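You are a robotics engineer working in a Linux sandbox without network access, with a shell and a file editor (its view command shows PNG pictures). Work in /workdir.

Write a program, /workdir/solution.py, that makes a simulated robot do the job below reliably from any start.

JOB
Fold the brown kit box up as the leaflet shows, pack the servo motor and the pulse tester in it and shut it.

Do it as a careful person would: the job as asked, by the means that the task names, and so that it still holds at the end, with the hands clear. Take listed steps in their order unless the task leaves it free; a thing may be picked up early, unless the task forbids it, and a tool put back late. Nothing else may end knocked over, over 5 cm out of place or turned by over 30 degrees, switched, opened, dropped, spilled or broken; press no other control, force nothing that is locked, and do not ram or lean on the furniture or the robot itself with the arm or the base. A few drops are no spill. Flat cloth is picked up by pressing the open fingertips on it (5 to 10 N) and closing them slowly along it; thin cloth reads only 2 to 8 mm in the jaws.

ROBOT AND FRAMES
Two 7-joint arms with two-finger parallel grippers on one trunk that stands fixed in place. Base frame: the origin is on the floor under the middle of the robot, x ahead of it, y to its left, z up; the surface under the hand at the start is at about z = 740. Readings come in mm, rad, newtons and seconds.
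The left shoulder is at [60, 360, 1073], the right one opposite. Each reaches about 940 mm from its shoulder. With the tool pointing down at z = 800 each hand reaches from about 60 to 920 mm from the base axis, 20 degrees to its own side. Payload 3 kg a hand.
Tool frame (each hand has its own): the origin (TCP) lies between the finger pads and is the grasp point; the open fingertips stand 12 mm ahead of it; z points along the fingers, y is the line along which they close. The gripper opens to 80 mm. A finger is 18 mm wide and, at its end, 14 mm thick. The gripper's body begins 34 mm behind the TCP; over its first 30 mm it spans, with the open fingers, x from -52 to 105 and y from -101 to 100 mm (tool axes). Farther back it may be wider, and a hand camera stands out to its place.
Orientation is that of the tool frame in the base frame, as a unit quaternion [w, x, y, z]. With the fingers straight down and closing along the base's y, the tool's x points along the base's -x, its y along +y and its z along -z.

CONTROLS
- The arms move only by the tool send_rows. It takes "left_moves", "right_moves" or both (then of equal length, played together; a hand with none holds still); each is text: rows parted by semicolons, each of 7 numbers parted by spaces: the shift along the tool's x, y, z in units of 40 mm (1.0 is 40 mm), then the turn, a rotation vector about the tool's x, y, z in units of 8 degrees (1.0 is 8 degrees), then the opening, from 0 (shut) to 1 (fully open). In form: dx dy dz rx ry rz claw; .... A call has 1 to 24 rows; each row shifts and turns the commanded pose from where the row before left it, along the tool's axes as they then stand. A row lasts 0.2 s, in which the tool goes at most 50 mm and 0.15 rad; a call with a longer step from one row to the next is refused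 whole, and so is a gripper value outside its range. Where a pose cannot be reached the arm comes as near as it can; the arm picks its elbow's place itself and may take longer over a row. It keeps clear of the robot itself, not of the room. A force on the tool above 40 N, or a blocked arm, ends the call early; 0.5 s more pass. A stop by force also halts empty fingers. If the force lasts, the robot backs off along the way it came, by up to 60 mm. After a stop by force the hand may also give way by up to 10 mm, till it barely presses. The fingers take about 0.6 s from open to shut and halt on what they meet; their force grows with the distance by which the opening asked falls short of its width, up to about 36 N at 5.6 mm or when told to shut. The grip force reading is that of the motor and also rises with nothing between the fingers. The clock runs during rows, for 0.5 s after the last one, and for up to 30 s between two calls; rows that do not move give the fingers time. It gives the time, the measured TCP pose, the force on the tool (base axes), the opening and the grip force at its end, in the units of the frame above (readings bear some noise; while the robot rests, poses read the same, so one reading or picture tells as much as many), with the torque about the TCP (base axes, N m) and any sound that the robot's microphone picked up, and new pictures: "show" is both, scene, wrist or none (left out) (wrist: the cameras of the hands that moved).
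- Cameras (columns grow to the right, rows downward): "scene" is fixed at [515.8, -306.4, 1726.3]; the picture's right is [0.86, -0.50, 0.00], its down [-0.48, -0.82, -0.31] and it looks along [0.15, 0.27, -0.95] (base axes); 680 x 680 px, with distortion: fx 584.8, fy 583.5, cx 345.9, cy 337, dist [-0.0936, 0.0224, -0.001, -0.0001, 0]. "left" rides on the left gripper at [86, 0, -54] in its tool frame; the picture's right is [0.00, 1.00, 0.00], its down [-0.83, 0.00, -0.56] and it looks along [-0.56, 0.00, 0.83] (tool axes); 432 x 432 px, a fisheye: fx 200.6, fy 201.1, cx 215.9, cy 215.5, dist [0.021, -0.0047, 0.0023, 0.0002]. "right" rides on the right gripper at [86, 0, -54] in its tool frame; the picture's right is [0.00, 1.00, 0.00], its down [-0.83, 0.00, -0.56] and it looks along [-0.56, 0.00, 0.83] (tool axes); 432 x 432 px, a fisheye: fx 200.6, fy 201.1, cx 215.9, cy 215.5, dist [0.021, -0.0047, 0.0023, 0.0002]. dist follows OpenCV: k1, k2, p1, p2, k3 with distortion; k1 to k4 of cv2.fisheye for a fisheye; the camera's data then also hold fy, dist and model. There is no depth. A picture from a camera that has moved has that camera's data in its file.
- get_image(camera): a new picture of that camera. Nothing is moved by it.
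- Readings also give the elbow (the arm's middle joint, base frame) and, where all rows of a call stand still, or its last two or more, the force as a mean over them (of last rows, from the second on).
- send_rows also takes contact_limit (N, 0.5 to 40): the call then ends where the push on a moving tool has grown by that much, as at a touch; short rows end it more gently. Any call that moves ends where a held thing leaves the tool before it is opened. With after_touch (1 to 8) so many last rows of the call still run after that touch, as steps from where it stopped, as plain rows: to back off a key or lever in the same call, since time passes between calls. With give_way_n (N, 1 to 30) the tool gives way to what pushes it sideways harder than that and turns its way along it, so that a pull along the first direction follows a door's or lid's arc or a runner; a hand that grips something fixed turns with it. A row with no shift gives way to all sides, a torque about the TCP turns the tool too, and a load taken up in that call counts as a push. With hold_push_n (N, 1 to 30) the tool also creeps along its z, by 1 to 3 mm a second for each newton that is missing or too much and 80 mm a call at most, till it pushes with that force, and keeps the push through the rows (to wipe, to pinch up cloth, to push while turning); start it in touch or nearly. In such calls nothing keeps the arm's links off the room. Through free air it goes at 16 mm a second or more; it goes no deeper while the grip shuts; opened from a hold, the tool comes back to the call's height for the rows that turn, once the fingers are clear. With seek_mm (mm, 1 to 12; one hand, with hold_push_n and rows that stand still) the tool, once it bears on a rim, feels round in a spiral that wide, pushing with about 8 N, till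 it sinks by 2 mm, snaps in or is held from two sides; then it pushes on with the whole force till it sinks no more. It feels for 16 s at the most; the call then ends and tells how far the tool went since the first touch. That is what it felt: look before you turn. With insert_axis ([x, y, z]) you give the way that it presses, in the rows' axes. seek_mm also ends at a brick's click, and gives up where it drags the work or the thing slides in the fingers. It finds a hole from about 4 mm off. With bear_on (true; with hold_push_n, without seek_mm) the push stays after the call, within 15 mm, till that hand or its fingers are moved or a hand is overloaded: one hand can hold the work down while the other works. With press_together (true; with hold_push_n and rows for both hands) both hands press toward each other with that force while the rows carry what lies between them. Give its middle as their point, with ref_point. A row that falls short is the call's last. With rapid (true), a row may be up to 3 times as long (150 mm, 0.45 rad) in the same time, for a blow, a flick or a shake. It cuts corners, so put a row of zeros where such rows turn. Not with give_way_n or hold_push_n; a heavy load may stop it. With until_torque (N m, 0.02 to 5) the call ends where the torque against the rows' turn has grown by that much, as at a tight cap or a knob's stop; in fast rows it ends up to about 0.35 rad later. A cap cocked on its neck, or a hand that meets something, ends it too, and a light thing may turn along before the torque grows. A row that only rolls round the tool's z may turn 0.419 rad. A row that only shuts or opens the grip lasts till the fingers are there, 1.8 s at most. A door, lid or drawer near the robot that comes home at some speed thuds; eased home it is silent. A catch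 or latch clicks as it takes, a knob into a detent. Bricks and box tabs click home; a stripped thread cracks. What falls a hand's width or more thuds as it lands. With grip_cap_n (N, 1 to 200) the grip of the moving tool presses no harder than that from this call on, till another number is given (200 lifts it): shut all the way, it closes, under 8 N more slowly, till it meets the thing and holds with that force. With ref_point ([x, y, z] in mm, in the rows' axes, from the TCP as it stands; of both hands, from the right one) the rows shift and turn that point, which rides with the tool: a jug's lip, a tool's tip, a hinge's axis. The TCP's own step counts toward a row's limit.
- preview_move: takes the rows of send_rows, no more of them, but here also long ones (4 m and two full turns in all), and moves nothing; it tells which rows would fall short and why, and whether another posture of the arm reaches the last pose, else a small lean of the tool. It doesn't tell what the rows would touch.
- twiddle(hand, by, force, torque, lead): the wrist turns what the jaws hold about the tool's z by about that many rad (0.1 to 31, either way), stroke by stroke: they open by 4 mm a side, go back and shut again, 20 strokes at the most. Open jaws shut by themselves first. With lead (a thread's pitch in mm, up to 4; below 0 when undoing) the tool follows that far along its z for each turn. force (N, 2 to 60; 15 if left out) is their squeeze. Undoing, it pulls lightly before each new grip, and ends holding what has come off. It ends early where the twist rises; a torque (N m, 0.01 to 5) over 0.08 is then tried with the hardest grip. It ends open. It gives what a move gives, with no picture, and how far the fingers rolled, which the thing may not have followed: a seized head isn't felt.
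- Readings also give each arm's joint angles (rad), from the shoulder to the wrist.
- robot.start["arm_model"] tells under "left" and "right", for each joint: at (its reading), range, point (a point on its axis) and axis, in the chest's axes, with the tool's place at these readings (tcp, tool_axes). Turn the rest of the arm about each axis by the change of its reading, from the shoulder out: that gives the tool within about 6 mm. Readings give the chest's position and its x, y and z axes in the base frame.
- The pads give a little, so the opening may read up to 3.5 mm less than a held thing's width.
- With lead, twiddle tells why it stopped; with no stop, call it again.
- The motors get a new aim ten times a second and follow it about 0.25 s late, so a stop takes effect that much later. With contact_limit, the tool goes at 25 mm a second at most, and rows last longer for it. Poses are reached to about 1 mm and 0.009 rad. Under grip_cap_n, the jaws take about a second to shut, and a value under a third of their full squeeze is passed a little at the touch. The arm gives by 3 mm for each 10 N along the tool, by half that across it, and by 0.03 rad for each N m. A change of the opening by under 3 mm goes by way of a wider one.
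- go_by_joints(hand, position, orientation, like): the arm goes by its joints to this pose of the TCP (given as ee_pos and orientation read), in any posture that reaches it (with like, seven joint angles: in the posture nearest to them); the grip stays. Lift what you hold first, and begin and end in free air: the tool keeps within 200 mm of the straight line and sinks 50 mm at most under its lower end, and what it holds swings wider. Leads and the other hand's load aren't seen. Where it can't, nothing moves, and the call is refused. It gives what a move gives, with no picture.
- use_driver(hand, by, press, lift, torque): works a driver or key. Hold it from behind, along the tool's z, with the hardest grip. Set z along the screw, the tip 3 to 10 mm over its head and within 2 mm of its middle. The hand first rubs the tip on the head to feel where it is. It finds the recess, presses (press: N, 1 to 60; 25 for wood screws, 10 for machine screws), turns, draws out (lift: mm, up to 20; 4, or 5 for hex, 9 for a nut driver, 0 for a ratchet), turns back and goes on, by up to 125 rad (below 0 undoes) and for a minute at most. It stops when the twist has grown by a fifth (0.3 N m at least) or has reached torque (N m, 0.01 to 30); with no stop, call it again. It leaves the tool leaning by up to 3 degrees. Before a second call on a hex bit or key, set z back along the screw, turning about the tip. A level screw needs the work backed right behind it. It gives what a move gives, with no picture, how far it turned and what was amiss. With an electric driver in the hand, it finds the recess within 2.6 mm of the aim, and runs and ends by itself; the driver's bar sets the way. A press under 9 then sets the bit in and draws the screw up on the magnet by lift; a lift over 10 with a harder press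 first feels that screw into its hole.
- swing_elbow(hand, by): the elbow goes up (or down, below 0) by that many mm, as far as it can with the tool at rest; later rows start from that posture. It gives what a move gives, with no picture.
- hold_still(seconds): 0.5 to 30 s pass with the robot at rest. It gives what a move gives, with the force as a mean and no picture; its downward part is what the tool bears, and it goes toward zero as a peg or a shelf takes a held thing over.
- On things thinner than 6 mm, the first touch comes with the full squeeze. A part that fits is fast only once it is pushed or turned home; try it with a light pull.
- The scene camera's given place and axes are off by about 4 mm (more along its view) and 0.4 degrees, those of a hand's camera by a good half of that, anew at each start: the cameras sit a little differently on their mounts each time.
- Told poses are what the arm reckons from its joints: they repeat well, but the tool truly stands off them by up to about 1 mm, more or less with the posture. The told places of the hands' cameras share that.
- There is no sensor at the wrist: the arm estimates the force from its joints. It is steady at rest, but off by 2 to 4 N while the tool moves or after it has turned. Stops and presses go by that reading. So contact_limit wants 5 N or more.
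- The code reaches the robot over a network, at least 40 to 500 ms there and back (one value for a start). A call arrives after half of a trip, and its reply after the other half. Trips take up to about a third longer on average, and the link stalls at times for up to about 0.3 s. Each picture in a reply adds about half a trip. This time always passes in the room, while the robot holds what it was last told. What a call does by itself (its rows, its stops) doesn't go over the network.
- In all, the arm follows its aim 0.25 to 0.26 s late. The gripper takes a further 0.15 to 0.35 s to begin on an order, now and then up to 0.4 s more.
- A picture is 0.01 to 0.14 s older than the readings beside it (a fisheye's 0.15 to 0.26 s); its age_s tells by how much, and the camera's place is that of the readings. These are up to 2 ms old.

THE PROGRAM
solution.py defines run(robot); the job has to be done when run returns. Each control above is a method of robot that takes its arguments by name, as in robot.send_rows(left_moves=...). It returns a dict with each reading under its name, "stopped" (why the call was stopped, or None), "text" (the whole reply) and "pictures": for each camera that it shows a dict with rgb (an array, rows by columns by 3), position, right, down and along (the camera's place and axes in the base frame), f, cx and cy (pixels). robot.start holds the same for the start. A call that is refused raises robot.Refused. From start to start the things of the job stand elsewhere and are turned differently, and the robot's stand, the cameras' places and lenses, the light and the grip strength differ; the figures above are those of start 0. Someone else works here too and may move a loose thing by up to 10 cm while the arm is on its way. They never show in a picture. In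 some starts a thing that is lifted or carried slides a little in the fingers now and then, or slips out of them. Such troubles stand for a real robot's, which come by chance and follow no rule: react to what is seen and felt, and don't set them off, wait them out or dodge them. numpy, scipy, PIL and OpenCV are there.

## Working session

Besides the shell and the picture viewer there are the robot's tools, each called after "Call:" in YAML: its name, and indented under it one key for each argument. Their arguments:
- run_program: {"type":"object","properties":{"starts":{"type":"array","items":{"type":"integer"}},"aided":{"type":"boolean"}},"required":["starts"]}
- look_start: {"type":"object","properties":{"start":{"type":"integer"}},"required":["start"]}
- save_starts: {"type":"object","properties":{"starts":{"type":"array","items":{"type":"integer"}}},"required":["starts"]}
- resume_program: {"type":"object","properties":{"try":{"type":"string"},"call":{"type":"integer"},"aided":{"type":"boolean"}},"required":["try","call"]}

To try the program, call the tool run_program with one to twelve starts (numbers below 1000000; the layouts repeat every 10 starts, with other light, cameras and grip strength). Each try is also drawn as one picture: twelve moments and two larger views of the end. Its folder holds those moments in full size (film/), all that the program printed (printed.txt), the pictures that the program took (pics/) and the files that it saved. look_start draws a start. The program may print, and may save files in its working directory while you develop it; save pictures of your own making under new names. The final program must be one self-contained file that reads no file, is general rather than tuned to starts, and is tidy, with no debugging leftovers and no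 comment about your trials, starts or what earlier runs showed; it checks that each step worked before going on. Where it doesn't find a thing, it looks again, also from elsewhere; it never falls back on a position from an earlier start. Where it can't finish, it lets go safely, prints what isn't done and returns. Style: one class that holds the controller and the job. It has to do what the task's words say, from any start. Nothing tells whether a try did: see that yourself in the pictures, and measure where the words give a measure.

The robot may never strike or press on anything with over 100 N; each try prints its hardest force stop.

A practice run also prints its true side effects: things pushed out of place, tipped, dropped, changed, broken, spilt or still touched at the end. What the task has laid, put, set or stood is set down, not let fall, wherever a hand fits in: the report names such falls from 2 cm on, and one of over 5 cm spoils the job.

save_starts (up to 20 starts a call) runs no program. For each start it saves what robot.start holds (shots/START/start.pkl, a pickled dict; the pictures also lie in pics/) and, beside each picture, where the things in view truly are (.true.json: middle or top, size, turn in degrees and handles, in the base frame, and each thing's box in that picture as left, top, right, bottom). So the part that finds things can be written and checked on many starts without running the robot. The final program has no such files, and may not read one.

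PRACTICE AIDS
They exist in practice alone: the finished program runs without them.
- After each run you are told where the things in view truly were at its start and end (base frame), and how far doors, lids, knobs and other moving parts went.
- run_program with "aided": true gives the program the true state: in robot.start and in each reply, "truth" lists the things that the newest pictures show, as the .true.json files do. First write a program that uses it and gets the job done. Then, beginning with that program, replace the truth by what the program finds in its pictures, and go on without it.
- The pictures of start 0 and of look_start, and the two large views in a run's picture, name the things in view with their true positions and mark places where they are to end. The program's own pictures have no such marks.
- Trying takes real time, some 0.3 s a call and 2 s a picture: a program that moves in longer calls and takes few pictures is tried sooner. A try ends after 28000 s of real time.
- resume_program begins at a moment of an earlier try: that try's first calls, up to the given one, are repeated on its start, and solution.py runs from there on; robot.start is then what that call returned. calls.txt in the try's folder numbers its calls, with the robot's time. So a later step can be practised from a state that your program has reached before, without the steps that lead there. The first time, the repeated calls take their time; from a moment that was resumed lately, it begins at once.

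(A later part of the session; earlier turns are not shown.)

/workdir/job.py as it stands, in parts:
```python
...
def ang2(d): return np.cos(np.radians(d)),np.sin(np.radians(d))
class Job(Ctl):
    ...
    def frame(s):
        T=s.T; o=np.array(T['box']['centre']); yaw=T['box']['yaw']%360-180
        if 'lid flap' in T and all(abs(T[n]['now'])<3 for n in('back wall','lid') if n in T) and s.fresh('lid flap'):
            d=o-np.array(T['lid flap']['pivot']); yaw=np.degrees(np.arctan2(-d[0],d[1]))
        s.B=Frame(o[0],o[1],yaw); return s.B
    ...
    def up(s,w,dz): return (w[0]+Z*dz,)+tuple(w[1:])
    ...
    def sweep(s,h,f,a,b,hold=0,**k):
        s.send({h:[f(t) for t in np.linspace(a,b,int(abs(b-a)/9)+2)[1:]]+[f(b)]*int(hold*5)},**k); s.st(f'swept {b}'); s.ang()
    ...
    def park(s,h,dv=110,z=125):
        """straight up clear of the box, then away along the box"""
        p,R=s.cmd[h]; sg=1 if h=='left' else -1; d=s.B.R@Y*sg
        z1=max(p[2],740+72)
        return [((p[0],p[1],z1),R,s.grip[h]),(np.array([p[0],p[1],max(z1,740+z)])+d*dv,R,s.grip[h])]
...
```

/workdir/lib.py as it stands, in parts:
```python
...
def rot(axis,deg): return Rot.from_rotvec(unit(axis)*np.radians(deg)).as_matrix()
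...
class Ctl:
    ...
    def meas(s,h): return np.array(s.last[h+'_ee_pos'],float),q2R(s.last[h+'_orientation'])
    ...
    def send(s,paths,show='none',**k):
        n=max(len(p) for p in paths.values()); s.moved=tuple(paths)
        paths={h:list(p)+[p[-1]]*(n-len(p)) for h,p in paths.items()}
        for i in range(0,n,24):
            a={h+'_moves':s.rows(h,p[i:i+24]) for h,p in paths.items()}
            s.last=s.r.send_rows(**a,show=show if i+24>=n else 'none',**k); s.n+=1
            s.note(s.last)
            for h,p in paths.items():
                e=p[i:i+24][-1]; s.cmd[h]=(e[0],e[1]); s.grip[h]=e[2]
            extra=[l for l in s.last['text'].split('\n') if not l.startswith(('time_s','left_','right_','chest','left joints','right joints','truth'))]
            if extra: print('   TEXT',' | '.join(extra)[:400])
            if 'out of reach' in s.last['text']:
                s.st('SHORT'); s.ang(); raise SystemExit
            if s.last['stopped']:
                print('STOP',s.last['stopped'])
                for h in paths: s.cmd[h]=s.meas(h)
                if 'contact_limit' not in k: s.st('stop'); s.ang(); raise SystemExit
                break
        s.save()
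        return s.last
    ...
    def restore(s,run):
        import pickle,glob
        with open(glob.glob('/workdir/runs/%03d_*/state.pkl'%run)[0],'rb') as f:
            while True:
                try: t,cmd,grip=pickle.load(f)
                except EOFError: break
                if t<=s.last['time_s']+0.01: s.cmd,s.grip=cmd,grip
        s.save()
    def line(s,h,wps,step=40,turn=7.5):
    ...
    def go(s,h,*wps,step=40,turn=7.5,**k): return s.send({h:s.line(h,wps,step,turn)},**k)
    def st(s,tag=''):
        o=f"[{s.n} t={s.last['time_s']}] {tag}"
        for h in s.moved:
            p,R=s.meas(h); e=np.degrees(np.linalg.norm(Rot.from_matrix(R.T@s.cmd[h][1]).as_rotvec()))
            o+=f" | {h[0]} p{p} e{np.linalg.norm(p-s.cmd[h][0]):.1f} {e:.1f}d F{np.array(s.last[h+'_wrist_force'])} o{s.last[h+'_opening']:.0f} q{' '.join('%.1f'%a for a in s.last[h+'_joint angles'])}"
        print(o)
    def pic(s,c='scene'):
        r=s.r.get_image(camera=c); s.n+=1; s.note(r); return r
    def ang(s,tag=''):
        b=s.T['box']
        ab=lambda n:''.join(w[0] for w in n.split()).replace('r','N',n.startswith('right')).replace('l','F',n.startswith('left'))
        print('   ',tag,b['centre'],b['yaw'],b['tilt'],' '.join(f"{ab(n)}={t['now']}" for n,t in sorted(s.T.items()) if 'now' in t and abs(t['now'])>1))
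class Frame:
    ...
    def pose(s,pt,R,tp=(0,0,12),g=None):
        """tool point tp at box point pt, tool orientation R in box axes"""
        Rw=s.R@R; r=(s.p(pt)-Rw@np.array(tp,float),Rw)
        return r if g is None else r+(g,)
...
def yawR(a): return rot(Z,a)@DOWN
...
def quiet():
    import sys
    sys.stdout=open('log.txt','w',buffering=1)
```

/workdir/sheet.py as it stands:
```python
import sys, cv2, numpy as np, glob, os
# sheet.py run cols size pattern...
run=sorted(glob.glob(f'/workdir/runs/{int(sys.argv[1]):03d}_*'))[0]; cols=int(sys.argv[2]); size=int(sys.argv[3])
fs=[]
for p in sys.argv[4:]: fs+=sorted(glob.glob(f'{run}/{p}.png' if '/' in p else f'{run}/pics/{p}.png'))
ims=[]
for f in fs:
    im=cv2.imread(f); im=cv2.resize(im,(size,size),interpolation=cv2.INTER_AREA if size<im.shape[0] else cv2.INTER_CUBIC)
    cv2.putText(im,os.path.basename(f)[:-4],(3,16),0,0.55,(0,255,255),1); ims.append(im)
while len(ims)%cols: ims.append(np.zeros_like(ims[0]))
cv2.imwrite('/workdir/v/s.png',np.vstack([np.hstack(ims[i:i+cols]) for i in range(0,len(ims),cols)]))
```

View /workdir/v/s.png

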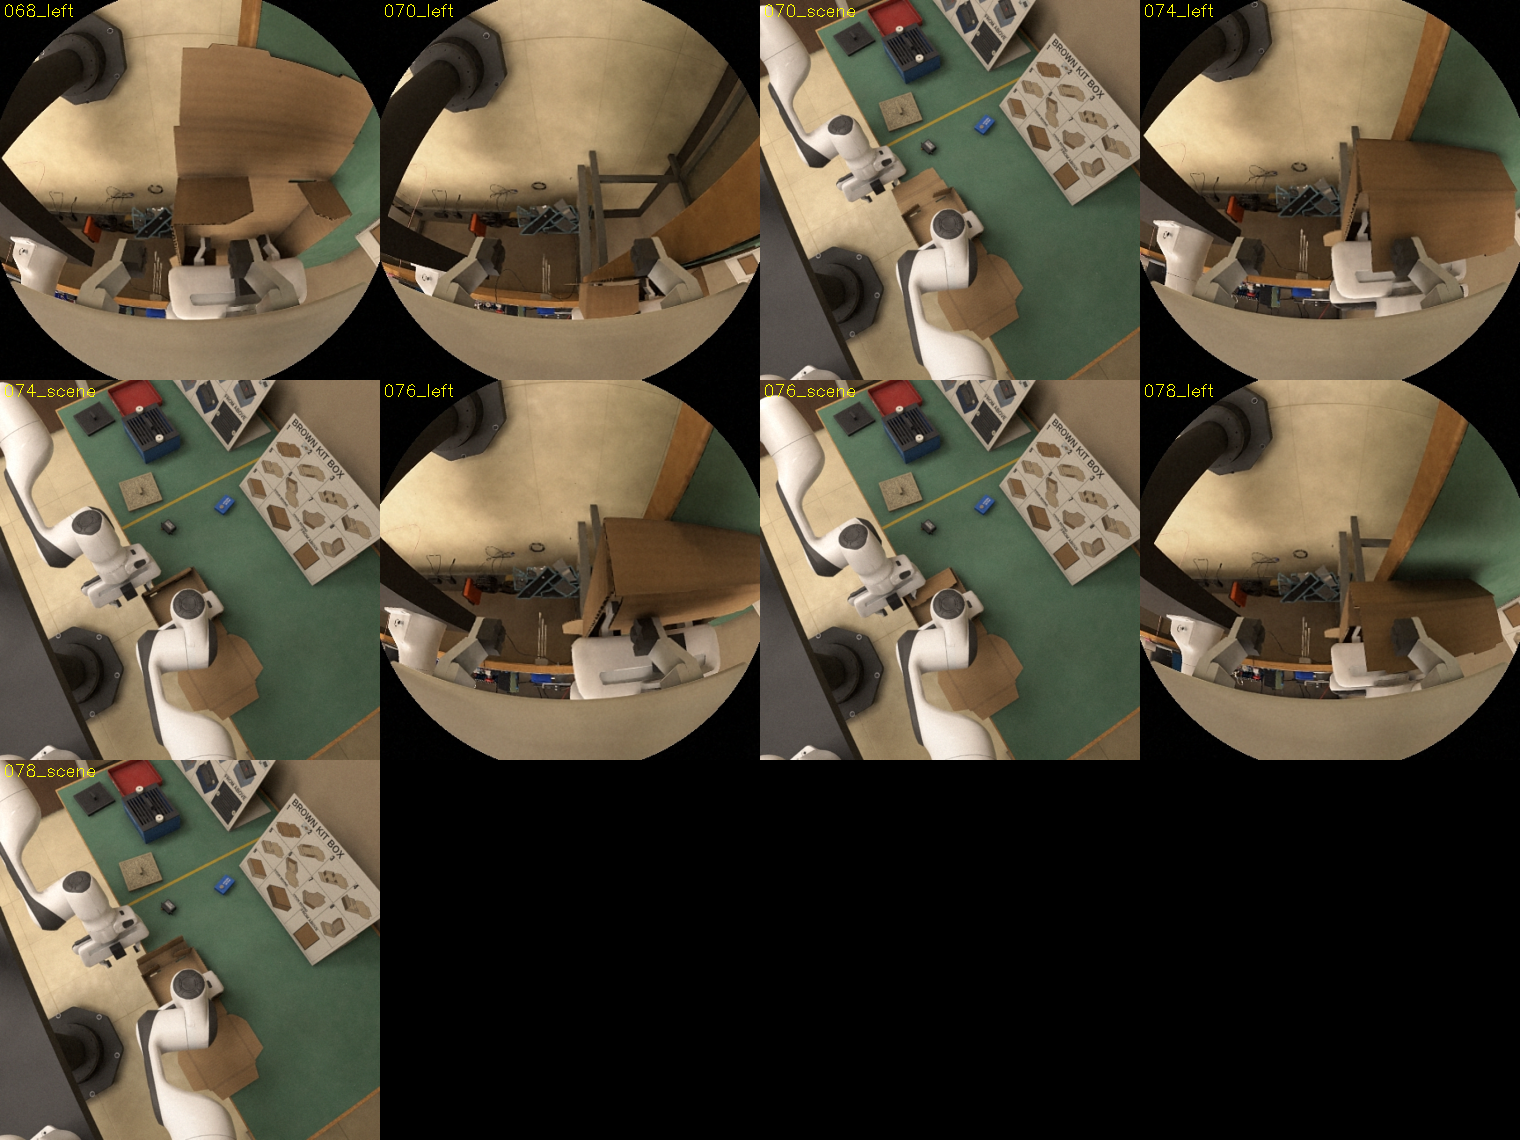

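```bash
cd /workdir; cat >> job.py <<'E'
    def roll_pose(s,el,u=40,g=None,dv=0):
        tau=np.interp(el,[215,262],[20,0]); R=rot(X,-tau)@yawR(0)
        c,si=ang2(el); out=np.array([0,si,-c]); d=np.array([0,c,si])
        h3=np.array([u,np.interp(el,[100,190],[83,79.5])+dv,np.interp(el,[100,190],[55,49.5])])
        if el<160: return s.B.pose(h3+np.interp(el,[100,160],[32,40])*d+1.0*out,R,(0,-22-14,12.2),44/80)
        pt=h3+np.interp(el,[160,220],[26,30])*d+1.0*out
        w=np.clip((90.5-pt[1])/ang2(tau)[0],0,44)
        if el>=270: pt[1]=78; w=10
        return s.B.pose(pt,R,(0,-w/2,12.2),w/80 if g is None else g)
E
cat > solution.py <<'E'
import sys
sys.path.insert(0,'/workdir')
from job import *
def run(robot):
    quiet()
    c=Job(robot); c.restore(19); c.E=36
    c.frame()
    w=c.roll_pose(100,dv=60)
    p,R=c.cmd['left']
    c.go('left',(p+(0,25,10),R),(p+(0,40,70),R),c.up(w,40),c.up(w,-6)); c.st('ready'); c.ang()
    c.go('left',c.roll_pose(100),step=15); c.st('100'); c.ang()
    for a,b in((100,160),(160,200),(200,230),(230,255),(255,270)):
        c.sweep('left',c.roll_pose,a,b,show='both' if b in(200,) else 'none')
    w=c.roll_pose(270,g=0); c.go('left',w,w,w,w,show='both'); c.st('squeezed'); c.ang(); print(c.last['left_gripper_force'])
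    w=c.roll_pose(270,g=.4); c.go('left',w,w,w,c.up(w,70),show='both'); c.st('off'); c.ang()
E
```

```text
(no output)
```

Call:
resume_program:
  try: "runs/019_start0"
  call: 56
  aided: true

```text
start 0: the program ran to its end; ended at 163 s after 6 calls; force stops 0; side effects: kit box is still touched; kit box front is still touched; kit box inner is still touched; picture: runs/020_start0/film.png
truly, at the start (base frame, mm): brown kit box middle [680.0, -113.0, 741.0], turned 177.0 degrees; servo motor middle [675.0, 140.0, 750.0], turned 103.0 degrees; brown kit box inside top [680.0, -115.0, 743.0], turned 177.0 degrees; pulse tester middle [881.0, 118.0, 750.0], turned -160.0 degrees; brown kit box right back ear middle [569.0, -218.0, 741.0], turned to 0.0 degrees (shut 90.0, open 0.0); brown kit box right lid wing middle [574.0, -328.0, 741.0], turned to 0.0 degrees (shut 90.0, open 0.0); brown kit box lid middle [670.0, -329.0, 741.0], turned to 0.0 degrees (shut 90.0, open 0.0); brown kit box back wall middle [675.0, -224.0, 741.0], turned to -0.0 degrees (shut 90.0, open 0.0); brown kit box right side middle [574.0, -108.0, 741.0], turned to 0.0 degrees (shut 90.0, open 0.0); brown kit box lid flap middle [666.0, -430.0, 741.0], turned to 0.0 degrees (shut 90.0, open 0.0); brown kit box left lid wing middle [765.0, -336.0, 741.0], turned to 0.0 degrees (shut 90.0, open 0.0); brown kit box left back ear middle [780.0, -228.0, 741.0], turned to 0.0 degrees (shut 90.0, open 0.0); clogged carbon filter middle [660.0, 310.0, 754.0], turned -99.0 degrees; brown kit box right front ear middle [579.0, 4.0, 741.0], turned to -0.0 degrees (shut 90.0, open 0.0); brown kit box left side middle [785.0, -118.0, 741.0], turned to 0.0 degrees (shut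 90.0, open 0.0); brown kit box front wall middle [685.0, -2.0, 741.0], turned to -0.0 degrees (shut 90.0, open 0.0)
truly, at the end (base frame, mm): brown kit box middle [580.0, -112.0, 741.0], turned -180.0 degrees; servo motor middle [675.0, 140.0, 750.0], turned 103.0 degrees; brown kit box inside top [580.0, -113.0, 743.0], turned -180.0 degrees; pulse tester middle [881.0, 118.0, 750.0], turned -160.0 degrees; brown kit box inner wall middle [580.0, -39.0, 770.0], turned to 87.2 degrees (shut 90.0, open 0.0); brown kit box front wall middle [580.0, -24.0, 766.0], turned to 88.3 degrees (shut 90.0, open 0.0); brown kit box wall top middle [580.0, -27.0, 791.0], turned to 71.4 degrees (shut 90.0, open 0.0); brown kit box back wall middle [581.0, -222.0, 741.0], turned to 0.0 degrees (shut 90.0, open 0.0); brown kit box right back ear middle [525.0, -200.0, 766.0], turned to 80.1 degrees (shut 90.0, open 0.0); brown kit box left back ear middle [637.0, -199.0, 766.0], turned to 80.0 degrees (shut 90.0, open 0.0); brown kit box left side middle [663.0, -111.0, 766.0], turned to 87.8 degrees (shut 90.0, open 0.0); brown kit box right side middle [498.0, -112.0, 766.0], turned to 87.8 degrees (shut 90.0, open 0.0); brown kit box lid middle [581.0, -328.0, 742.0], turned to -0.0 degrees (shut 90.0, open 0.0); brown kit box right lid wing middle [486.0, -331.0, 741.0], turned to 0.0 degrees (shut 90.0, open 0.0); brown kit box left lid wing middle [677.0, -331.0, 742.0], turned to 0.0 degrees (shut 90.0, open 0.0); brown kit box lid flap middle [582.0, -429.0, 742.0], turned to 0.0 degrees (shut 90.0, open 0.0)
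truly, parts that move: brown kit box right back ear turns from 90 (shut) to 0 (open) degrees: 0 at the start, 0 to 80.1 on the way, 80.1 at the end; brown kit box right lid wing turns from 90 (shut) to 0 (open) degrees: 0 at the start, 0 to 0 on the way, 0 at the end; brown kit box lid turns from 90 (shut) to 0 (open) degrees: 0 at the start, -0.3 to 0 on the way, -0 at the end; brown kit box back wall turns from 90 (shut) to 0 (open) degrees: -0 at the start, -0 to 0.3 on the way, 0 at the end; brown kit box right side turns from 90 (shut) to 0 (open) degrees: 0 at the start, 0 to 87.8 on the way, 87.8 at the end; brown kit box lid flap turns from 90 (shut) to 0 (open) degrees: 0 at the start, 0 to 0 on the way, 0 at the end; brown kit box left lid wing turns from 90 (shut) to 0 (open) degrees: 0 at the start, 0 to 0 on the way, 0 at the end; brown kit box left back ear turns from 90 (shut) to 0 (open) degrees: 0 at the start, 0 to 80.1 on the way, 80 at the end
```

```bash
cd /workdir; cat runs/020*/log.txt | cut -c1-330; tail -1 runs/020*/calls.txt; ls runs/020*/pics/*.png; python3 sheet.py 20 3 400 '*left'
```

```text
[1 t=151.2] ready | l p[619.   62.2 820.5] e1.7 0.2d F[ 1.2 -0.6  0.3] o44 q-0.5 0.9 0.9 2.0 -0.7 0.5 0.8
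     [580.0, -113.0, 741.0] -180.0 0 fw=50.3 iw=5.0 Fbe=80.1 Ffe=80.2 Fs=78.3 Nbe=80.1 Nfe=83.3 Ns=85.2 wt=34.4
[2 t=153.1] 100 | l p[619.5   2.4 826.6] e1.4 0.1d F[0.9 2.5 0.1] o44 q-0.3 1.0 0.9 1.9 -0.7 0.6 0.9
     [580.0, -113.0, 741.0] -180.0 0 fw=75.7 iw=5.4 Fbe=80.1 Ffe=85.4 Fs=76.4 Nbe=80.1 Nfe=87.6 Ns=85.1 wt=40.2
[3 t=156.0] swept 160 | l p[619.4 -36.5 808.1] e2.1 0.3d F[1.3 2.8 3.1] o36 q-0.2 1.0 0.9 1.8 -0.7 0.6 0.9
     [580.0, -113.0, 741.0] -180.0 0 fw=90.9 iw=10.9 Fbe=80.1 Ffe=105.0 Fs=80.5 Nbe=80.1 Nfe=96.0 Ns=85.1 wt=59.3
[4 t=158.5] swept 200 | l p[619.8 -39.9 788.5] e4.2 0.4d F[ 2.1 -0.1  6.5] o41 q-0.2 1.1 0.8 1.7 -0.7 0.5 0.9
     [580.0, -113.0, 741.0] -180.0 0 fw=90.5 iw=45.5 Fbe=80.1 Ffe=92.2 Fs=87.1 Nbe=80.1 Nfe=96.4 Ns=85.9 wt=61.7
[5 t=160.7] swept 230 | l p[619.3 -37.1 777.2] e2.8 0.4d F[ 0.  -1.   4.9] o32 q-0.1 1.0 0.8 1.7 -0.8 0.6 1.0
     [580.0, -113.0, 741.0] -180.0 0 fw=90.5 iw=64.0 Fbe=80.1 Ffe=93.1 Fs=87.6 Nbe=80.1 Nfe=93.1 Ns=87.6 wt=72.7
   TEXT stopped in row 3 (left hand): the held thing left the tool; the commanded pose is now the measured one
STOP stopped in row 3 (left hand): the held thing left the tool; the commanded pose is now the measured one
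[6 t=162.3] stop | l p[619.7 -32.  774.3] e0.0 0.0d F[2.4 1.4 0.4] o21 q-0.0 1.0 0.7 1.6 -0.8 0.8 1.0
     [580.0, -111.0, 742.0] -180.0 0 fw=88.3 iw=87.3 Fbe=80.0 Ffe=89.4 Fs=87.8 Nbe=80.1 Nfe=89.4 Ns=87.8 wt=71.5
62 162.3 s send_rows
runs/020_start0/pics/082_left.png
runs/020_start0/pics/082_scene.png
runs/020_start0/pics/087_left.png
runs/020_start0/pics/087_scene.png
```

View /workdir/v/s.png

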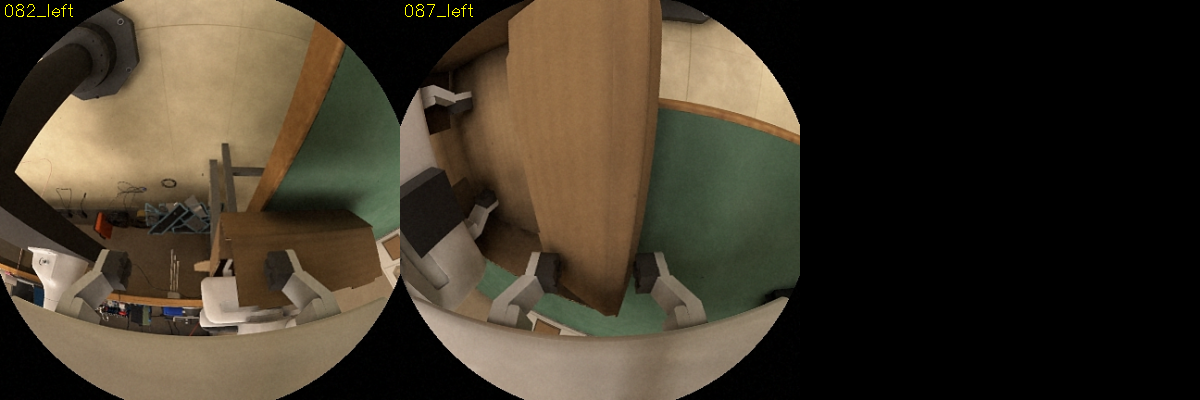

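```bash
cd /workdir; python3 - <<'E'
s=open('/workdir/lib.py').read()
s=s.replace("""                if 'contact_limit' not in k:""","""                if 'held thing' in s.last['stopped']:
                    import re
                    j=i+int(re.search(r'row (\\d+)',s.last['stopped']).group(1))
                    if j<n: return s.send({h:s.line(h,[p[j]],20)+p[j+1:] for h,p in paths.items()},show,**k)
                elif 'contact_limit' not in k:""")
open('/workdir/lib.py','w').write(s)
E
cat > solution.py <<'E'
import sys
sys.path.insert(0,'/workdir')
from job import *
def run(robot):
    quiet()
    c=Job(robot); c.restore(20); c.E=36
    c.cmd['left']=c.meas('left'); c.B=Frame(580,-113,0)
    c.sweep('left',c.roll_pose,250,270)
    w=c.roll_pose(270,g=0); c.go('left',w,w,w,w,show='both'); c.st('squeezed'); c.ang(); print(c.last['left_gripper_force'],c.last.keys())
    w=c.roll_pose(270,g=.4); c.go('left',w,w,w,c.up(w,70),show='both'); c.st('off'); c.ang()
    c.go('right',*c.park('right'),show='both'); c.pic('left'); c.ang()
E
```

```text
(no output)
```

Call:
resume_program:
  try: "runs/020_start0"
  call: 62
  aided: true

```text
start 0: the program ran to its end; ended at 174 s after 5 calls; force stops 0; side effects: none; picture: runs/021_start0/film.png
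truly, at the start (base frame, mm): brown kit box middle [680.0, -113.0, 741.0], turned 177.0 degrees; servo motor middle [675.0, 140.0, 750.0], turned 103.0 degrees; brown kit box inside top [680.0, -115.0, 743.0], turned 177.0 degrees; pulse tester middle [881.0, 118.0, 750.0], turned -160.0 degrees; brown kit box right back ear middle [569.0, -218.0, 741.0], turned to 0.0 degrees (shut 90.0, open 0.0); brown kit box right lid wing middle [574.0, -328.0, 741.0], turned to 0.0 degrees (shut 90.0, open 0.0); brown kit box lid middle [670.0, -329.0, 741.0], turned to 0.0 degrees (shut 90.0, open 0.0); brown kit box back wall middle [675.0, -224.0, 741.0], turned to -0.0 degrees (shut 90.0, open 0.0); brown kit box right side middle [574.0, -108.0, 741.0], turned to 0.0 degrees (shut 90.0, open 0.0); brown kit box lid flap middle [666.0, -430.0, 741.0], turned to 0.0 degrees (shut 90.0, open 0.0); brown kit box left lid wing middle [765.0, -336.0, 741.0], turned to 0.0 degrees (shut 90.0, open 0.0); brown kit box left back ear middle [780.0, -228.0, 741.0], turned to 0.0 degrees (shut 90.0, open 0.0); clogged carbon filter middle [660.0, 310.0, 754.0], turned -99.0 degrees; brown kit box right front ear middle [579.0, 4.0, 741.0], turned to -0.0 degrees (shut 90.0, open 0.0); brown kit box left side middle [785.0, -118.0, 741.0], turned to 0.0 degrees (shut 90.0, open 0.0); brown kit box front wall middle [685.0, -2.0, 741.0], turned to -0.0 degrees (shut 90.0, open 0.0)
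truly, at the end (base frame, mm): brown kit box middle [581.0, -107.0, 741.0], turned -179.0 degrees; servo motor middle [675.0, 140.0, 750.0], turned 103.0 degrees; brown kit box inside top [581.0, -109.0, 743.0], turned -179.0 degrees; pulse tester middle [881.0, 118.0, 750.0], turned -160.0 degrees; brown kit box inner wall middle [580.0, -12.0, 797.0], turned to 59.9 degrees (shut 90.0, open 0.0); brown kit box left front ear middle [638.0, -18.0, 771.0], turned to 80.2 degrees (shut 90.0, open 0.0); brown kit box wall top middle [580.0, 9.0, 783.0], turned to 41.0 degrees (shut 90.0, open 0.0); brown kit box front wall middle [580.0, -5.0, 761.0], turned to 52.0 degrees (shut 90.0, open 0.0); brown kit box left side middle [667.0, -106.0, 765.0], turned to 78.3 degrees (shut 90.0, open 0.0); brown kit box right front ear middle [523.0, -20.0, 770.0], turned to 81.8 degrees (shut 90.0, open 0.0); brown kit box lid middle [583.0, -323.0, 742.0], turned to -0.0 degrees (shut 90.0, open 0.0); brown kit box right back ear middle [522.0, -195.0, 770.0], turned to 79.7 degrees (shut 90.0, open 0.0); brown kit box back wall middle [582.0, -218.0, 742.0], turned to 0.0 degrees (shut 90.0, open 0.0); brown kit box left back ear middle [642.0, -194.0, 770.0], turned to 79.6 degrees (shut 90.0, open 0.0); brown kit box right side middle [495.0, -108.0, 765.0], turned to 80.0 degrees (shut 90.0, open 0.0); brown kit box right lid wing middle [487.0, -327.0, 742.0], turned to 0.0 degrees (shut 90.0, open 0.0)
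truly, parts that move: brown kit box right back ear turns from 90 (shut) to 0 (open) degrees: 0 at the start, 0 to 80.1 on the way, 79.7 at the end; brown kit box right lid wing turns from 90 (shut) to 0 (open) degrees: 0 at the start, 0 to 0 on the way, 0 at the end; brown kit box lid turns from 90 (shut) to 0 (open) degrees: 0 at the start, -0.3 to 0 on the way, -0 at the end; brown kit box back wall turns from 90 (shut) to 0 (open) degrees: -0 at the start, -0 to 0.3 on the way, 0 at the end; brown kit box right side turns from 90 (shut) to 0 (open) degrees: 0 at the start, 0 to 88.5 on the way, 80 at the end; brown kit box lid flap turns from 90 (shut) to 0 (open) degrees: 0 at the start, 0 to 0 on the way, 0 at the end; brown kit box left lid wing turns from 90 (shut) to 0 (open) degrees: 0 at the start, 0 to 0 on the way, 0 at the end; brown kit box left back ear turns from 90 (shut) to 0 (open) degrees: 0 at the start, 0 to 80.1 on the way, 79.6 at the end
```

```bash
cd /workdir; cat runs/021*/log.txt | cut -c1-600; tail -1 runs/021*/calls.txt; ls runs/021*/pics/*.png; python3 sheet.py 21 4 380 '*'
```

```text
   TEXT stopped in row 3 (left hand): the held thing left the tool; the commanded pose is now the measured one
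STOP stopped in row 3 (left hand): the held thing left the tool; the commanded pose is now the measured one
[1 t=165.6] swept 270 | l p[620.4 -30.2 771.2] e0.0 0.0d F[2.4 0.2 0.3] o9 q0.0 1.0 0.7 1.6 -0.8 0.8 1.0
     [581.0, -114.0, 741.0] -180.0 0 fw=90.0 iw=111.2 Fbe=79.8 Ffe=89.6 Fs=88.3 Nbe=79.8 Nfe=89.6 Ns=88.3 wt=68.8
[2 t=167.3] squeezed | l p[620.2 -30.2 771.3] e0.5 0.3d F[ 1.1 -0.3 -0.1] o9 q0.0 1.0 0.7 1.6 -0.8 0.8 1.0
     [580.0, -114.0, 742.0] -180.0 0 fw=89.8 iw=106.6 Fbe=79.7 Ffe=89.6 Fs=88.5 Nbe=79.8 Nfe=89.6 Ns=88.5 wt=73.6
36.2 dict_keys(['stopped', 'text', 'time_s', 'left_ee_pos', 'left_orientation', 'left_wrist_force', 'left_mean force', 'left_torque', 'left_opening', 'left_gripper_force', 'left_joint angles', 'left_elbow', 'right_ee_pos', 'right_orientation', 'right_wrist_force', 'right_mean force', 'right_torque', 'right_opening', 'right_gripper_force', 'right_joint angles', 'right_elbow', "left joints allow a turn about the tool's z of", 'chest position', 'chest axes', 'truth', 'pictures'])
[3 t=170.2] off | l p[620.  -29.9 842.1] e0.4 0.3d F[ 0.2 -0.8 -2.2] o32 q0.0 0.9 0.7 1.6 -0.7 0.9 1.0
     [581.0, -107.0, 741.0] -179.0 0 fw=52.0 iw=59.9 Fbe=79.6 Ffe=80.3 Fs=78.3 Nbe=79.7 Nfe=81.8 Ns=80.1 wt=41.0
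     [581.0, -107.0, 741.0] -179.0 0 fw=52.0 iw=59.9 Fbe=79.6 Ffe=80.2 Fs=78.3 Nbe=79.7 Nfe=81.8 Ns=80.0 wt=41.0
67 173.6 s get_image
runs/021_start0/pics/094_left.png
runs/021_start0/pics/094_scene.png
runs/021_start0/pics/095_left.png
runs/021_start0/pics/095_scene.png
runs/021_start0/pics/096_right.png
runs/021_start0/pics/096_scene.png
runs/021_start0/pics/097_left.png
```

View /workdir/v/s.png

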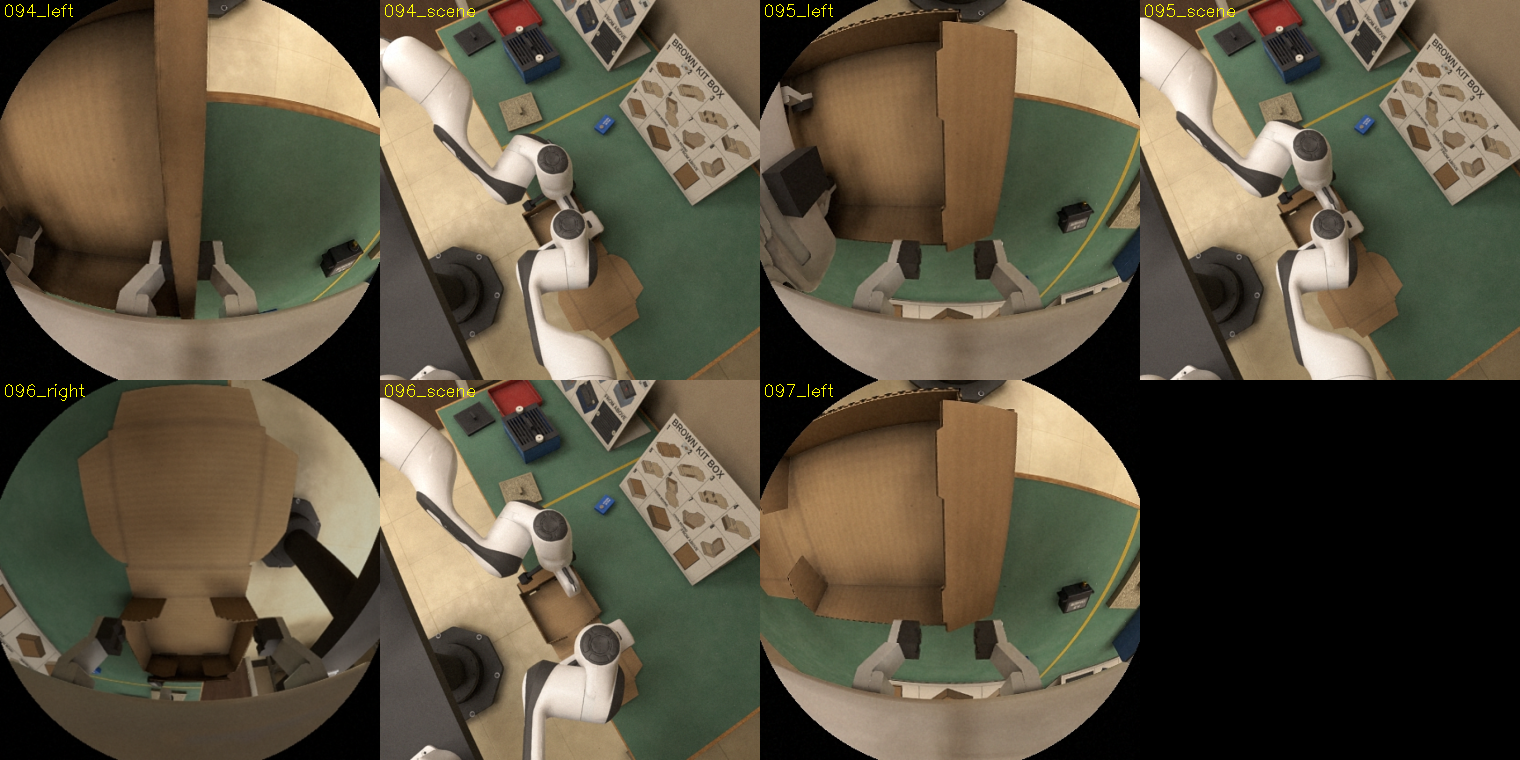

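```bash
cd /workdir; cat > solution.py <<'E'
import sys
sys.path.insert(0,'/workdir')
from job import *
def run(robot):
    quiet()
    c=Job(robot); c.restore(21); c.E=36
    c.cmd['left']=c.meas('left'); c.B=Frame(580,-113,0)
    P=lambda z,g: c.B.pose((40,83,z),yawR(0),(0,0,12.2),g/80)
    c.go('left',P(19,10.5),P(19,10.5),P(9,10.5),step=5); c.st('9'); c.ang()
    for z in(6,4,2,0):
        c.go('left',P(z,10.5),step=5); c.st(z); c.ang()
        if c.last['left_wrist_force'][2]>20: break
    c.go('left',P(z,0),P(z,0),P(z,0),show='wrist'); c.st('squeezed'); c.ang()
    c.go('left',P(z,30),P(z,30),P(z,30),P(12,30),step=5); c.st('open'); c.ang()
    c.go('left',P(90,30),show='both'); c.st('off'); c.ang()
E
```

```text
(no output)
```

Call:
resume_program:
  try: "runs/021_start0"
  call: 63
  aided: true

```text
start 0: the program ran to its end; ended at 179 s after 8 calls; force stops 0; side effects: kit box is still touched; picture: runs/022_start0/film.png
truly, at the start (base frame, mm): brown kit box middle [680.0, -113.0, 741.0], turned 177.0 degrees; servo motor middle [675.0, 140.0, 750.0], turned 103.0 degrees; brown kit box inside top [680.0, -115.0, 743.0], turned 177.0 degrees; pulse tester middle [881.0, 118.0, 750.0], turned -160.0 degrees; brown kit box right back ear middle [569.0, -218.0, 741.0], turned to 0.0 degrees (shut 90.0, open 0.0); brown kit box right lid wing middle [574.0, -328.0, 741.0], turned to 0.0 degrees (shut 90.0, open 0.0); brown kit box lid middle [670.0, -329.0, 741.0], turned to 0.0 degrees (shut 90.0, open 0.0); brown kit box back wall middle [675.0, -224.0, 741.0], turned to -0.0 degrees (shut 90.0, open 0.0); brown kit box right side middle [574.0, -108.0, 741.0], turned to 0.0 degrees (shut 90.0, open 0.0); brown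 kit box lid flap middle [666.0, -430.0, 741.0], turned to 0.0 degrees (shut 90.0, open 0.0); brown kit box left lid wing middle [765.0, -336.0, 741.0], turned to 0.0 degrees (shut 90.0, open 0.0); brown kit box left back ear middle [780.0, -228.0, 741.0], turned to 0.0 degrees (shut 90.0, open 0.0); clogged carbon filter middle [660.0, 310.0, 754.0], turned -99.0 degrees; brown kit box right front ear middle [579.0, 4.0, 741.0], turned to -0.0 degrees (shut 90.0, open 0.0); brown kit box left side middle [785.0, -118.0, 741.0], turned to 0.0 degrees (shut 90.0, open 0.0); brown kit box front wall middle [685.0, -2.0, 741.0], turned to -0.0 degrees (shut 90.0, open 0.0)
truly, at the end (base frame, mm): brown kit box middle [583.0, -102.0, 741.0], turned -180.0 degrees; servo motor middle [675.0, 140.0, 750.0], turned 103.0 degrees; brown kit box inside top [583.0, -104.0, 743.0], turned -180.0 degrees; pulse tester middle [881.0, 118.0, 750.0], turned -160.0 degrees; brown kit box back wall middle [583.0, -213.0, 742.0], turned to 0.0 degrees (shut 90.0, open 0.0); brown kit box right back ear middle [523.0, -191.0, 770.0], turned to 79.5 degrees (shut 90.0, open 0.0); brown kit box inner wall middle [582.0, -8.0, 796.0], turned to 64.3 degrees (shut 90.0, open 0.0); brown kit box left back ear middle [643.0, -190.0, 770.0], turned to 79.5 degrees (shut 90.0, open 0.0); brown kit box left front ear middle [641.0, -14.0, 771.0], turned to 80.2 degrees (shut 90.0, open 0.0); brown kit box wall top middle [582.0, 14.0, 783.0], turned to 39.6 degrees (shut 90.0, open 0.0); brown kit box front wall middle [582.0, -1.0, 761.0], turned to 52.0 degrees (shut 90.0, open 0.0); brown kit box right side middle [497.0, -103.0, 765.0], turned to 80.0 degrees (shut 90.0, open 0.0);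 brown kit box left side middle [669.0, -102.0, 765.0], turned to 78.3 degrees (shut 90.0, open 0.0); brown kit box right front ear middle [525.0, -15.0, 770.0], turned to 81.8 degrees (shut 90.0, open 0.0); brown kit box lid middle [583.0, -319.0, 742.0], turned to -0.0 degrees (shut 90.0, open 0.0); brown kit box right lid wing middle [488.0, -322.0, 742.0], turned to 0.0 degrees (shut 90.0, open 0.0)
truly, parts that move: brown kit box right back ear turns from 90 (shut) to 0 (open) degrees: 0 at the start, 0 to 80.1 on the way, 79.5 at the end; brown kit box right lid wing turns from 90 (shut) to 0 (open) degrees: 0 at the start, 0 to 0 on the way, 0 at the end; brown kit box lid turns from 90 (shut) to 0 (open) degrees: 0 at the start, -0.1 to 0.1 on the way, -0 at the end; brown kit box back wall turns from 90 (shut) to 0 (open) degrees: -0 at the start, -0.1 to -0 on the way, 0 at the end; brown kit box right side turns from 90 (shut) to 0 (open) degrees: 0 at the start, 0 to 88.3 on the way, 80 at the end; brown kit box lid flap turns from 90 (shut) to 0 (open) degrees: 0 at the start, 0 to 0 on the way, 0 at the end; brown kit box left lid wing turns from 90 (shut) to 0 (open) degrees: 0 at the start, 0 to 0 on the way, 0 at the end; brown kit box left back ear turns from 90 (shut) to 0 (open) degrees: 0 at the start, 0 to 80 on the way, 79.5 at the end
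```

```bash
cd /workdir; cat runs/022*/log.txt | cut -c1-400; tail -1 runs/022*/calls.txt
```

```text
[1 t=168.0] 9 | l p[620.6 -30.  761. ] e0.6 0.2d F[ 0.3  1.4 -0.5] o11 q0.1 1.0 0.7 1.6 -0.8 0.8 1.0
     [582.0, -113.0, 742.0] 180.0 0 fw=89.9 iw=109.9 Fbe=79.7 Ffe=89.9 Fs=88.0 Nbe=79.7 Nfe=89.9 Ns=88.0 wt=67.6
[2 t=169.1] 6 | l p[620.8 -29.9 759.4] e1.4 0.2d F[0.1 1.5 2.9] o11 q0.1 1.0 0.6 1.6 -0.8 0.8 1.0
     [581.0, -113.0, 741.0] 180.0 0 fw=89.9 iw=110.3 Fbe=79.7 Ffe=89.9 Fs=88.2 Nbe=79.7 Nfe=89.9 Ns=88.2 wt=67.4
[3 t=170.2] 4 | l p[620.8 -30.  759.3] e3.2 0.3d F[-2.2  2.6  5.9] o11 q0.1 1.0 0.6 1.6 -0.8 0.8 1.0
     [581.0, -113.0, 741.0] 180.0 0 fw=89.9 iw=110.3 Fbe=79.7 Ffe=89.9 Fs=88.2 Nbe=79.7 Nfe=89.9 Ns=88.2 wt=67.4
[4 t=171.4] 2 | l p[620.9 -30.  759.2] e5.1 0.4d F[-0.8  1.7  8.9] o11 q0.1 1.0 0.6 1.6 -0.8 0.8 1.0
     [582.0, -113.0, 741.0] 180.0 0 fw=89.9 iw=109.8 Fbe=79.7 Ffe=89.8 Fs=88.2 Nbe=79.7 Nfe=89.8 Ns=88.2 wt=67.9
[5 t=172.5] 0 | l p[621. -30. 759.] e6.9 0.5d F[-2.8  3.3 13. ] o11 q0.1 1.0 0.6 1.6 -0.8 0.8 1.0
     [582.0, -113.0, 741.0] 180.0 0 fw=89.8 iw=108.0 Fbe=79.7 Ffe=89.7 Fs=88.3 Nbe=79.7 Nfe=89.7 Ns=88.3 wt=69.7
[6 t=174.3] squeezed | l p[621.2 -29.8 759.1] e7.0 0.5d F[-3.   3.9 14.3] o9 q0.1 1.0 0.6 1.6 -0.8 0.8 1.0
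     [582.0, -113.0, 742.0] 180.0 0 fw=90.1 iw=110.1 Fbe=79.6 Ffe=89.7 Fs=88.3 Nbe=79.6 Nfe=89.7 Ns=88.3 wt=70.0
[7 t=177.4] open | l p[620.1 -29.6 764.1] e0.4 0.3d F[-0.3 -0.3 -0.3] o30 q0.1 1.0 0.6 1.6 -0.8 0.8 1.0
     [582.0, -104.0, 741.0] -179.0 0 fw=88.1 iw=94.9 Fbe=79.5 Ffe=89.4 Fs=87.3 Nbe=79.6 Nfe=89.4 Ns=87.3 wt=59.2
[8 t=178.8] off | l p[619.9 -29.6 841.6] e0.7 0.3d F[-0.2  0.5 -1.8] o30 q0.0 0.9 0.7 1.6 -0.7 0.9 1.0
     [583.0, -102.0, 741.0] -180.0 0 fw=52.0 iw=64.3 Fbe=79.5 Ffe=80.6 Fs=78.5 Nbe=79.5 Nfe=82.1 Ns=80.3 wt=39.6
71 178.8 s send_rows
```

```bash
cd /workdir; cat > solution.py <<'E'
import sys
sys.path.insert(0,'/workdir')
from job import *
def run(robot):
    quiet()
    c=Job(robot); c.restore(22); c.E=36
    c.B=Frame(580,-113,0)
    P=lambda z,g: c.B.pose((40,83,z),yawR(0),(0,0,12.2),g/80)
    for z in(-3,-6,-9):
        c.go('left',P(z,0),step=5); c.st(z); c.ang()
        if c.last['left_wrist_force'][2]>29: break
    for cap in(15,8,4):
        c.go('left',P(z,0),P(z,0),grip_cap_n=cap); c.st(f'cap{cap}'); c.ang()
    c.pic('left')
    c.go('left',P(z,30),P(z,30),P(z,30),grip_cap_n=200); c.st('open'); c.ang()
    c.go('left',P(12,30),step=5); c.st('open'); c.ang()
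    c.go('left',P(90,30),show='both'); c.st('off'); c.ang()
E
```

```text
(no output)
```

Call:
resume_program:
  try: "runs/022_start0"
  call: 69
  aided: true

```text
start 0: the program ran to its end; ended at 190 s after 10 calls; force stops 0; side effects: kit box is still touched; picture: runs/023_start0/film.png
truly, at the start (base frame, mm): brown kit box middle [680.0, -113.0, 741.0], turned 177.0 degrees; servo motor middle [675.0, 140.0, 750.0], turned 103.0 degrees; brown kit box inside top [680.0, -115.0, 743.0], turned 177.0 degrees; pulse tester middle [881.0, 118.0, 750.0], turned -160.0 degrees; brown kit box right back ear middle [569.0, -218.0, 741.0], turned to 0.0 degrees (shut 90.0, open 0.0); brown kit box right lid wing middle [574.0, -328.0, 741.0], turned to 0.0 degrees (shut 90.0, open 0.0); brown kit box lid middle [670.0, -329.0, 741.0], turned to 0.0 degrees (shut 90.0, open 0.0); brown kit box back wall middle [675.0, -224.0, 741.0], turned to -0.0 degrees (shut 90.0, open 0.0); brown kit box right side middle [574.0, -108.0, 741.0], turned to 0.0 degrees (shut 90.0, open 0.0); brown kit box lid flap middle [666.0, -430.0, 741.0], turned to 0.0 degrees (shut 90.0, open 0.0); brown kit box left lid wing middle [765.0, -336.0, 741.0], turned to 0.0 degrees (shut 90.0, open 0.0); brown kit box left back ear middle [780.0, -228.0, 741.0], turned to 0.0 degrees (shut 90.0, open 0.0); clogged carbon filter middle [660.0, 310.0, 754.0], turned -99.0 degrees; brown kit box right front ear middle [579.0, 4.0, 741.0], turned to -0.0 degrees (shut 90.0, open 0.0); brown kit box left side middle [785.0, -118.0, 741.0], turned to 0.0 degrees (shut 90.0, open 0.0); brown kit box front wall middle [685.0, -2.0, 741.0], turned to -0.0 degrees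 (shut 90.0, open 0.0)
truly, at the end (base frame, mm): brown kit box middle [582.0, -115.0, 741.0], turned 180.0 degrees; servo motor middle [675.0, 140.0, 750.0], turned 103.0 degrees; brown kit box inside top [582.0, -117.0, 743.0], turned 180.0 degrees; pulse tester middle [881.0, 118.0, 750.0], turned -160.0 degrees; brown kit box back wall middle [582.0, -226.0, 742.0], turned to 0.0 degrees (shut 90.0, open 0.0); brown kit box right back ear middle [526.0, -203.0, 766.0], turned to 79.6 degrees (shut 90.0, open 0.0); brown kit box wall top middle [583.0, -31.0, 790.0], turned to 83.0 degrees (shut 90.0, open 0.0); brown kit box left back ear middle [637.0, -203.0, 766.0], turned to 79.6 degrees (shut 90.0, open 0.0); brown kit box inner wall middle [583.0, -35.0, 767.0], turned to 96.1 degrees (shut 90.0, open 0.0); brown kit box front wall middle [583.0, -28.0, 766.0], turned to 89.4 degrees (shut 90.0, open 0.0); brown kit box right side middle [500.0, -114.0, 766.0], turned to 88.9 degrees (shut 90.0, open 0.0); brown kit box left side middle [664.0, -115.0, 766.0], turned to 88.9 degrees (shut 90.0, open 0.0); brown kit box right front ear middle [530.0, -31.0, 766.0], turned to 89.6 degrees (shut 90.0, open 0.0); brown kit box lid middle [581.0, -331.0, 742.0], turned to -0.0 degrees (shut 90.0, open 0.0); brown kit box right lid wing middle [485.0, -334.0, 742.0], turned to -0.0 degrees (shut 90.0, open 0.0); brown kit box left lid wing middle [677.0, -335.0, 742.0], turned to 0.1 degrees (shut 90.0, open 0.0)
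truly, parts that move: brown kit box right back ear turns from 90 (shut) to 0 (open) degrees: 0 at the start, 0 to 80.1 on the way, 79.6 at the end; brown kit box right lid wing turns from 90 (shut) to 0 (open) degrees: 0 at the start, 0 to 0 on the way, -0 at the end; brown kit box lid turns from 90 (shut) to 0 (open) degrees: 0 at the start, -0.1 to 0.1 on the way, -0 at the end; brown kit box back wall turns from 90 (shut) to 0 (open) degrees: -0 at the start, -0.3 to -0 on the way, 0 at the end; brown kit box right side turns from 90 (shut) to 0 (open) degrees: 0 at the start, 0 to 88.9 on the way, 88.9 at the end; brown kit box lid flap turns from 90 (shut) to 0 (open) degrees: 0 at the start, 0 to 0 on the way, 0 at the end; brown kit box left lid wing turns from 90 (shut) to 0 (open) degrees: 0 at the start, 0 to 0.1 on the way, 0.1 at the end; brown kit box left back ear turns from 90 (shut) to 0 (open) degrees: 0 at the start, 0 to 80 on the way, 79.6 at the end
```

```bash
cd /workdir; cat runs/023*/log.txt | cut -c1-400; tail -1 runs/023*/calls.txt
```

```text
[1 t=175.6] -3 | l p[621.  -29.9 759.1] e10.0 0.5d F[-3.8  6.7 20.3] o9 q0.1 1.0 0.6 1.6 -0.8 0.8 1.0
     [582.0, -113.0, 742.0] 180.0 0 fw=90.2 iw=110.1 Fbe=79.6 Ffe=89.8 Fs=88.3 Nbe=79.6 Nfe=89.8 Ns=88.3 wt=70.0
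[2 t=176.8] -6 | l p[621.1 -30.1 759.1] e12.9 0.5d F[-6.   9.4 26.3] o9 q0.1 1.0 0.6 1.6 -0.8 0.8 1.0
     [582.0, -114.0, 742.0] 180.0 0 fw=90.3 iw=110.1 Fbe=79.6 Ffe=89.8 Fs=88.3 Nbe=79.6 Nfe=89.8 Ns=88.3 wt=70.0
[3 t=177.9] -9 | l p[621.2 -30.2 759.1] e15.9 0.5d F[-8.6 11.2 32.5] o9 q0.1 1.0 0.6 1.6 -0.8 0.8 1.0
     [582.0, -114.0, 742.0] 180.0 0 fw=90.4 iw=110.0 Fbe=79.6 Ffe=89.8 Fs=88.3 Nbe=79.6 Nfe=89.8 Ns=88.3 wt=70.1
[4 t=179.3] cap15 | l p[621.7 -30.4 758.2] e15.1 0.5d F[-7.9 10.8 31.1] o9 q0.1 1.0 0.6 1.6 -0.8 0.8 1.0
     [582.0, -114.0, 742.0] 180.0 0 fw=90.2 iw=103.8 Fbe=79.6 Ffe=89.7 Fs=88.7 Nbe=79.6 Nfe=89.7 Ns=88.7 wt=76.5
   TEXT heard: click, click
[5 t=180.6] cap8 | l p[621.9 -30.6 757.7] e14.6 0.6d F[-4.5  8.  28.9] o10 q0.1 1.0 0.6 1.6 -0.8 0.8 1.0
     [582.0, -114.0, 742.0] 180.0 0 fw=89.8 iw=99.0 Fbe=79.6 Ffe=89.6 Fs=88.8 Nbe=79.6 Nfe=89.6 Ns=88.8 wt=81.2
[6 t=182.4] cap4 | l p[622.1 -31.  757.6] e14.6 0.7d F[-5.   6.4 28.1] o10 q0.1 1.0 0.6 1.6 -0.8 0.8 1.0
     [582.0, -114.0, 742.0] 180.0 0 fw=90.0 iw=96.7 Fbe=79.6 Ffe=89.8 Fs=88.9 Nbe=79.6 Nfe=89.8 Ns=88.9 wt=83.0
[8 t=186.2] open | l p[622.3 -31.5 757.9] e15.0 0.8d F[1.1 0.7 1.1] o30 q0.1 1.0 0.6 1.6 -0.8 0.8 1.0
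     [582.0, -115.0, 741.0] 180.0 0 fw=89.4 iw=96.2 Fbe=79.6 Ffe=89.6 Fs=88.9 Nbe=79.6 Nfe=89.6 Ns=88.9 wt=82.9
[9 t=188.2] open | l p[619.9 -30.1 764.1] e0.2 0.3d F[ 1.  -0.1 -1.4] o30 q0.1 1.0 0.6 1.6 -0.8 0.8 1.0
     [582.0, -115.0, 741.0] 180.0 0 fw=89.4 iw=96.1 Fbe=79.6 Ffe=89.6 Fs=88.9 Nbe=79.6 Nfe=89.6 Ns=88.9 wt=83.0
[10 t=189.6] off | l p[620.  -30.2 842.1] e0.2 0.3d F[ 1.7 -0.4 -0.1] o30 q0.0 0.9 0.7 1.6 -0.7 0.9 1.0
     [582.0, -115.0, 741.0] 180.0 0 fw=89.4 iw=96.1 Fbe=79.6 Ffe=89.6 Fs=88.9 Nbe=79.6 Nfe=89.6 Ns=88.9 wt=83.0
79 189.6 s send_rows
```

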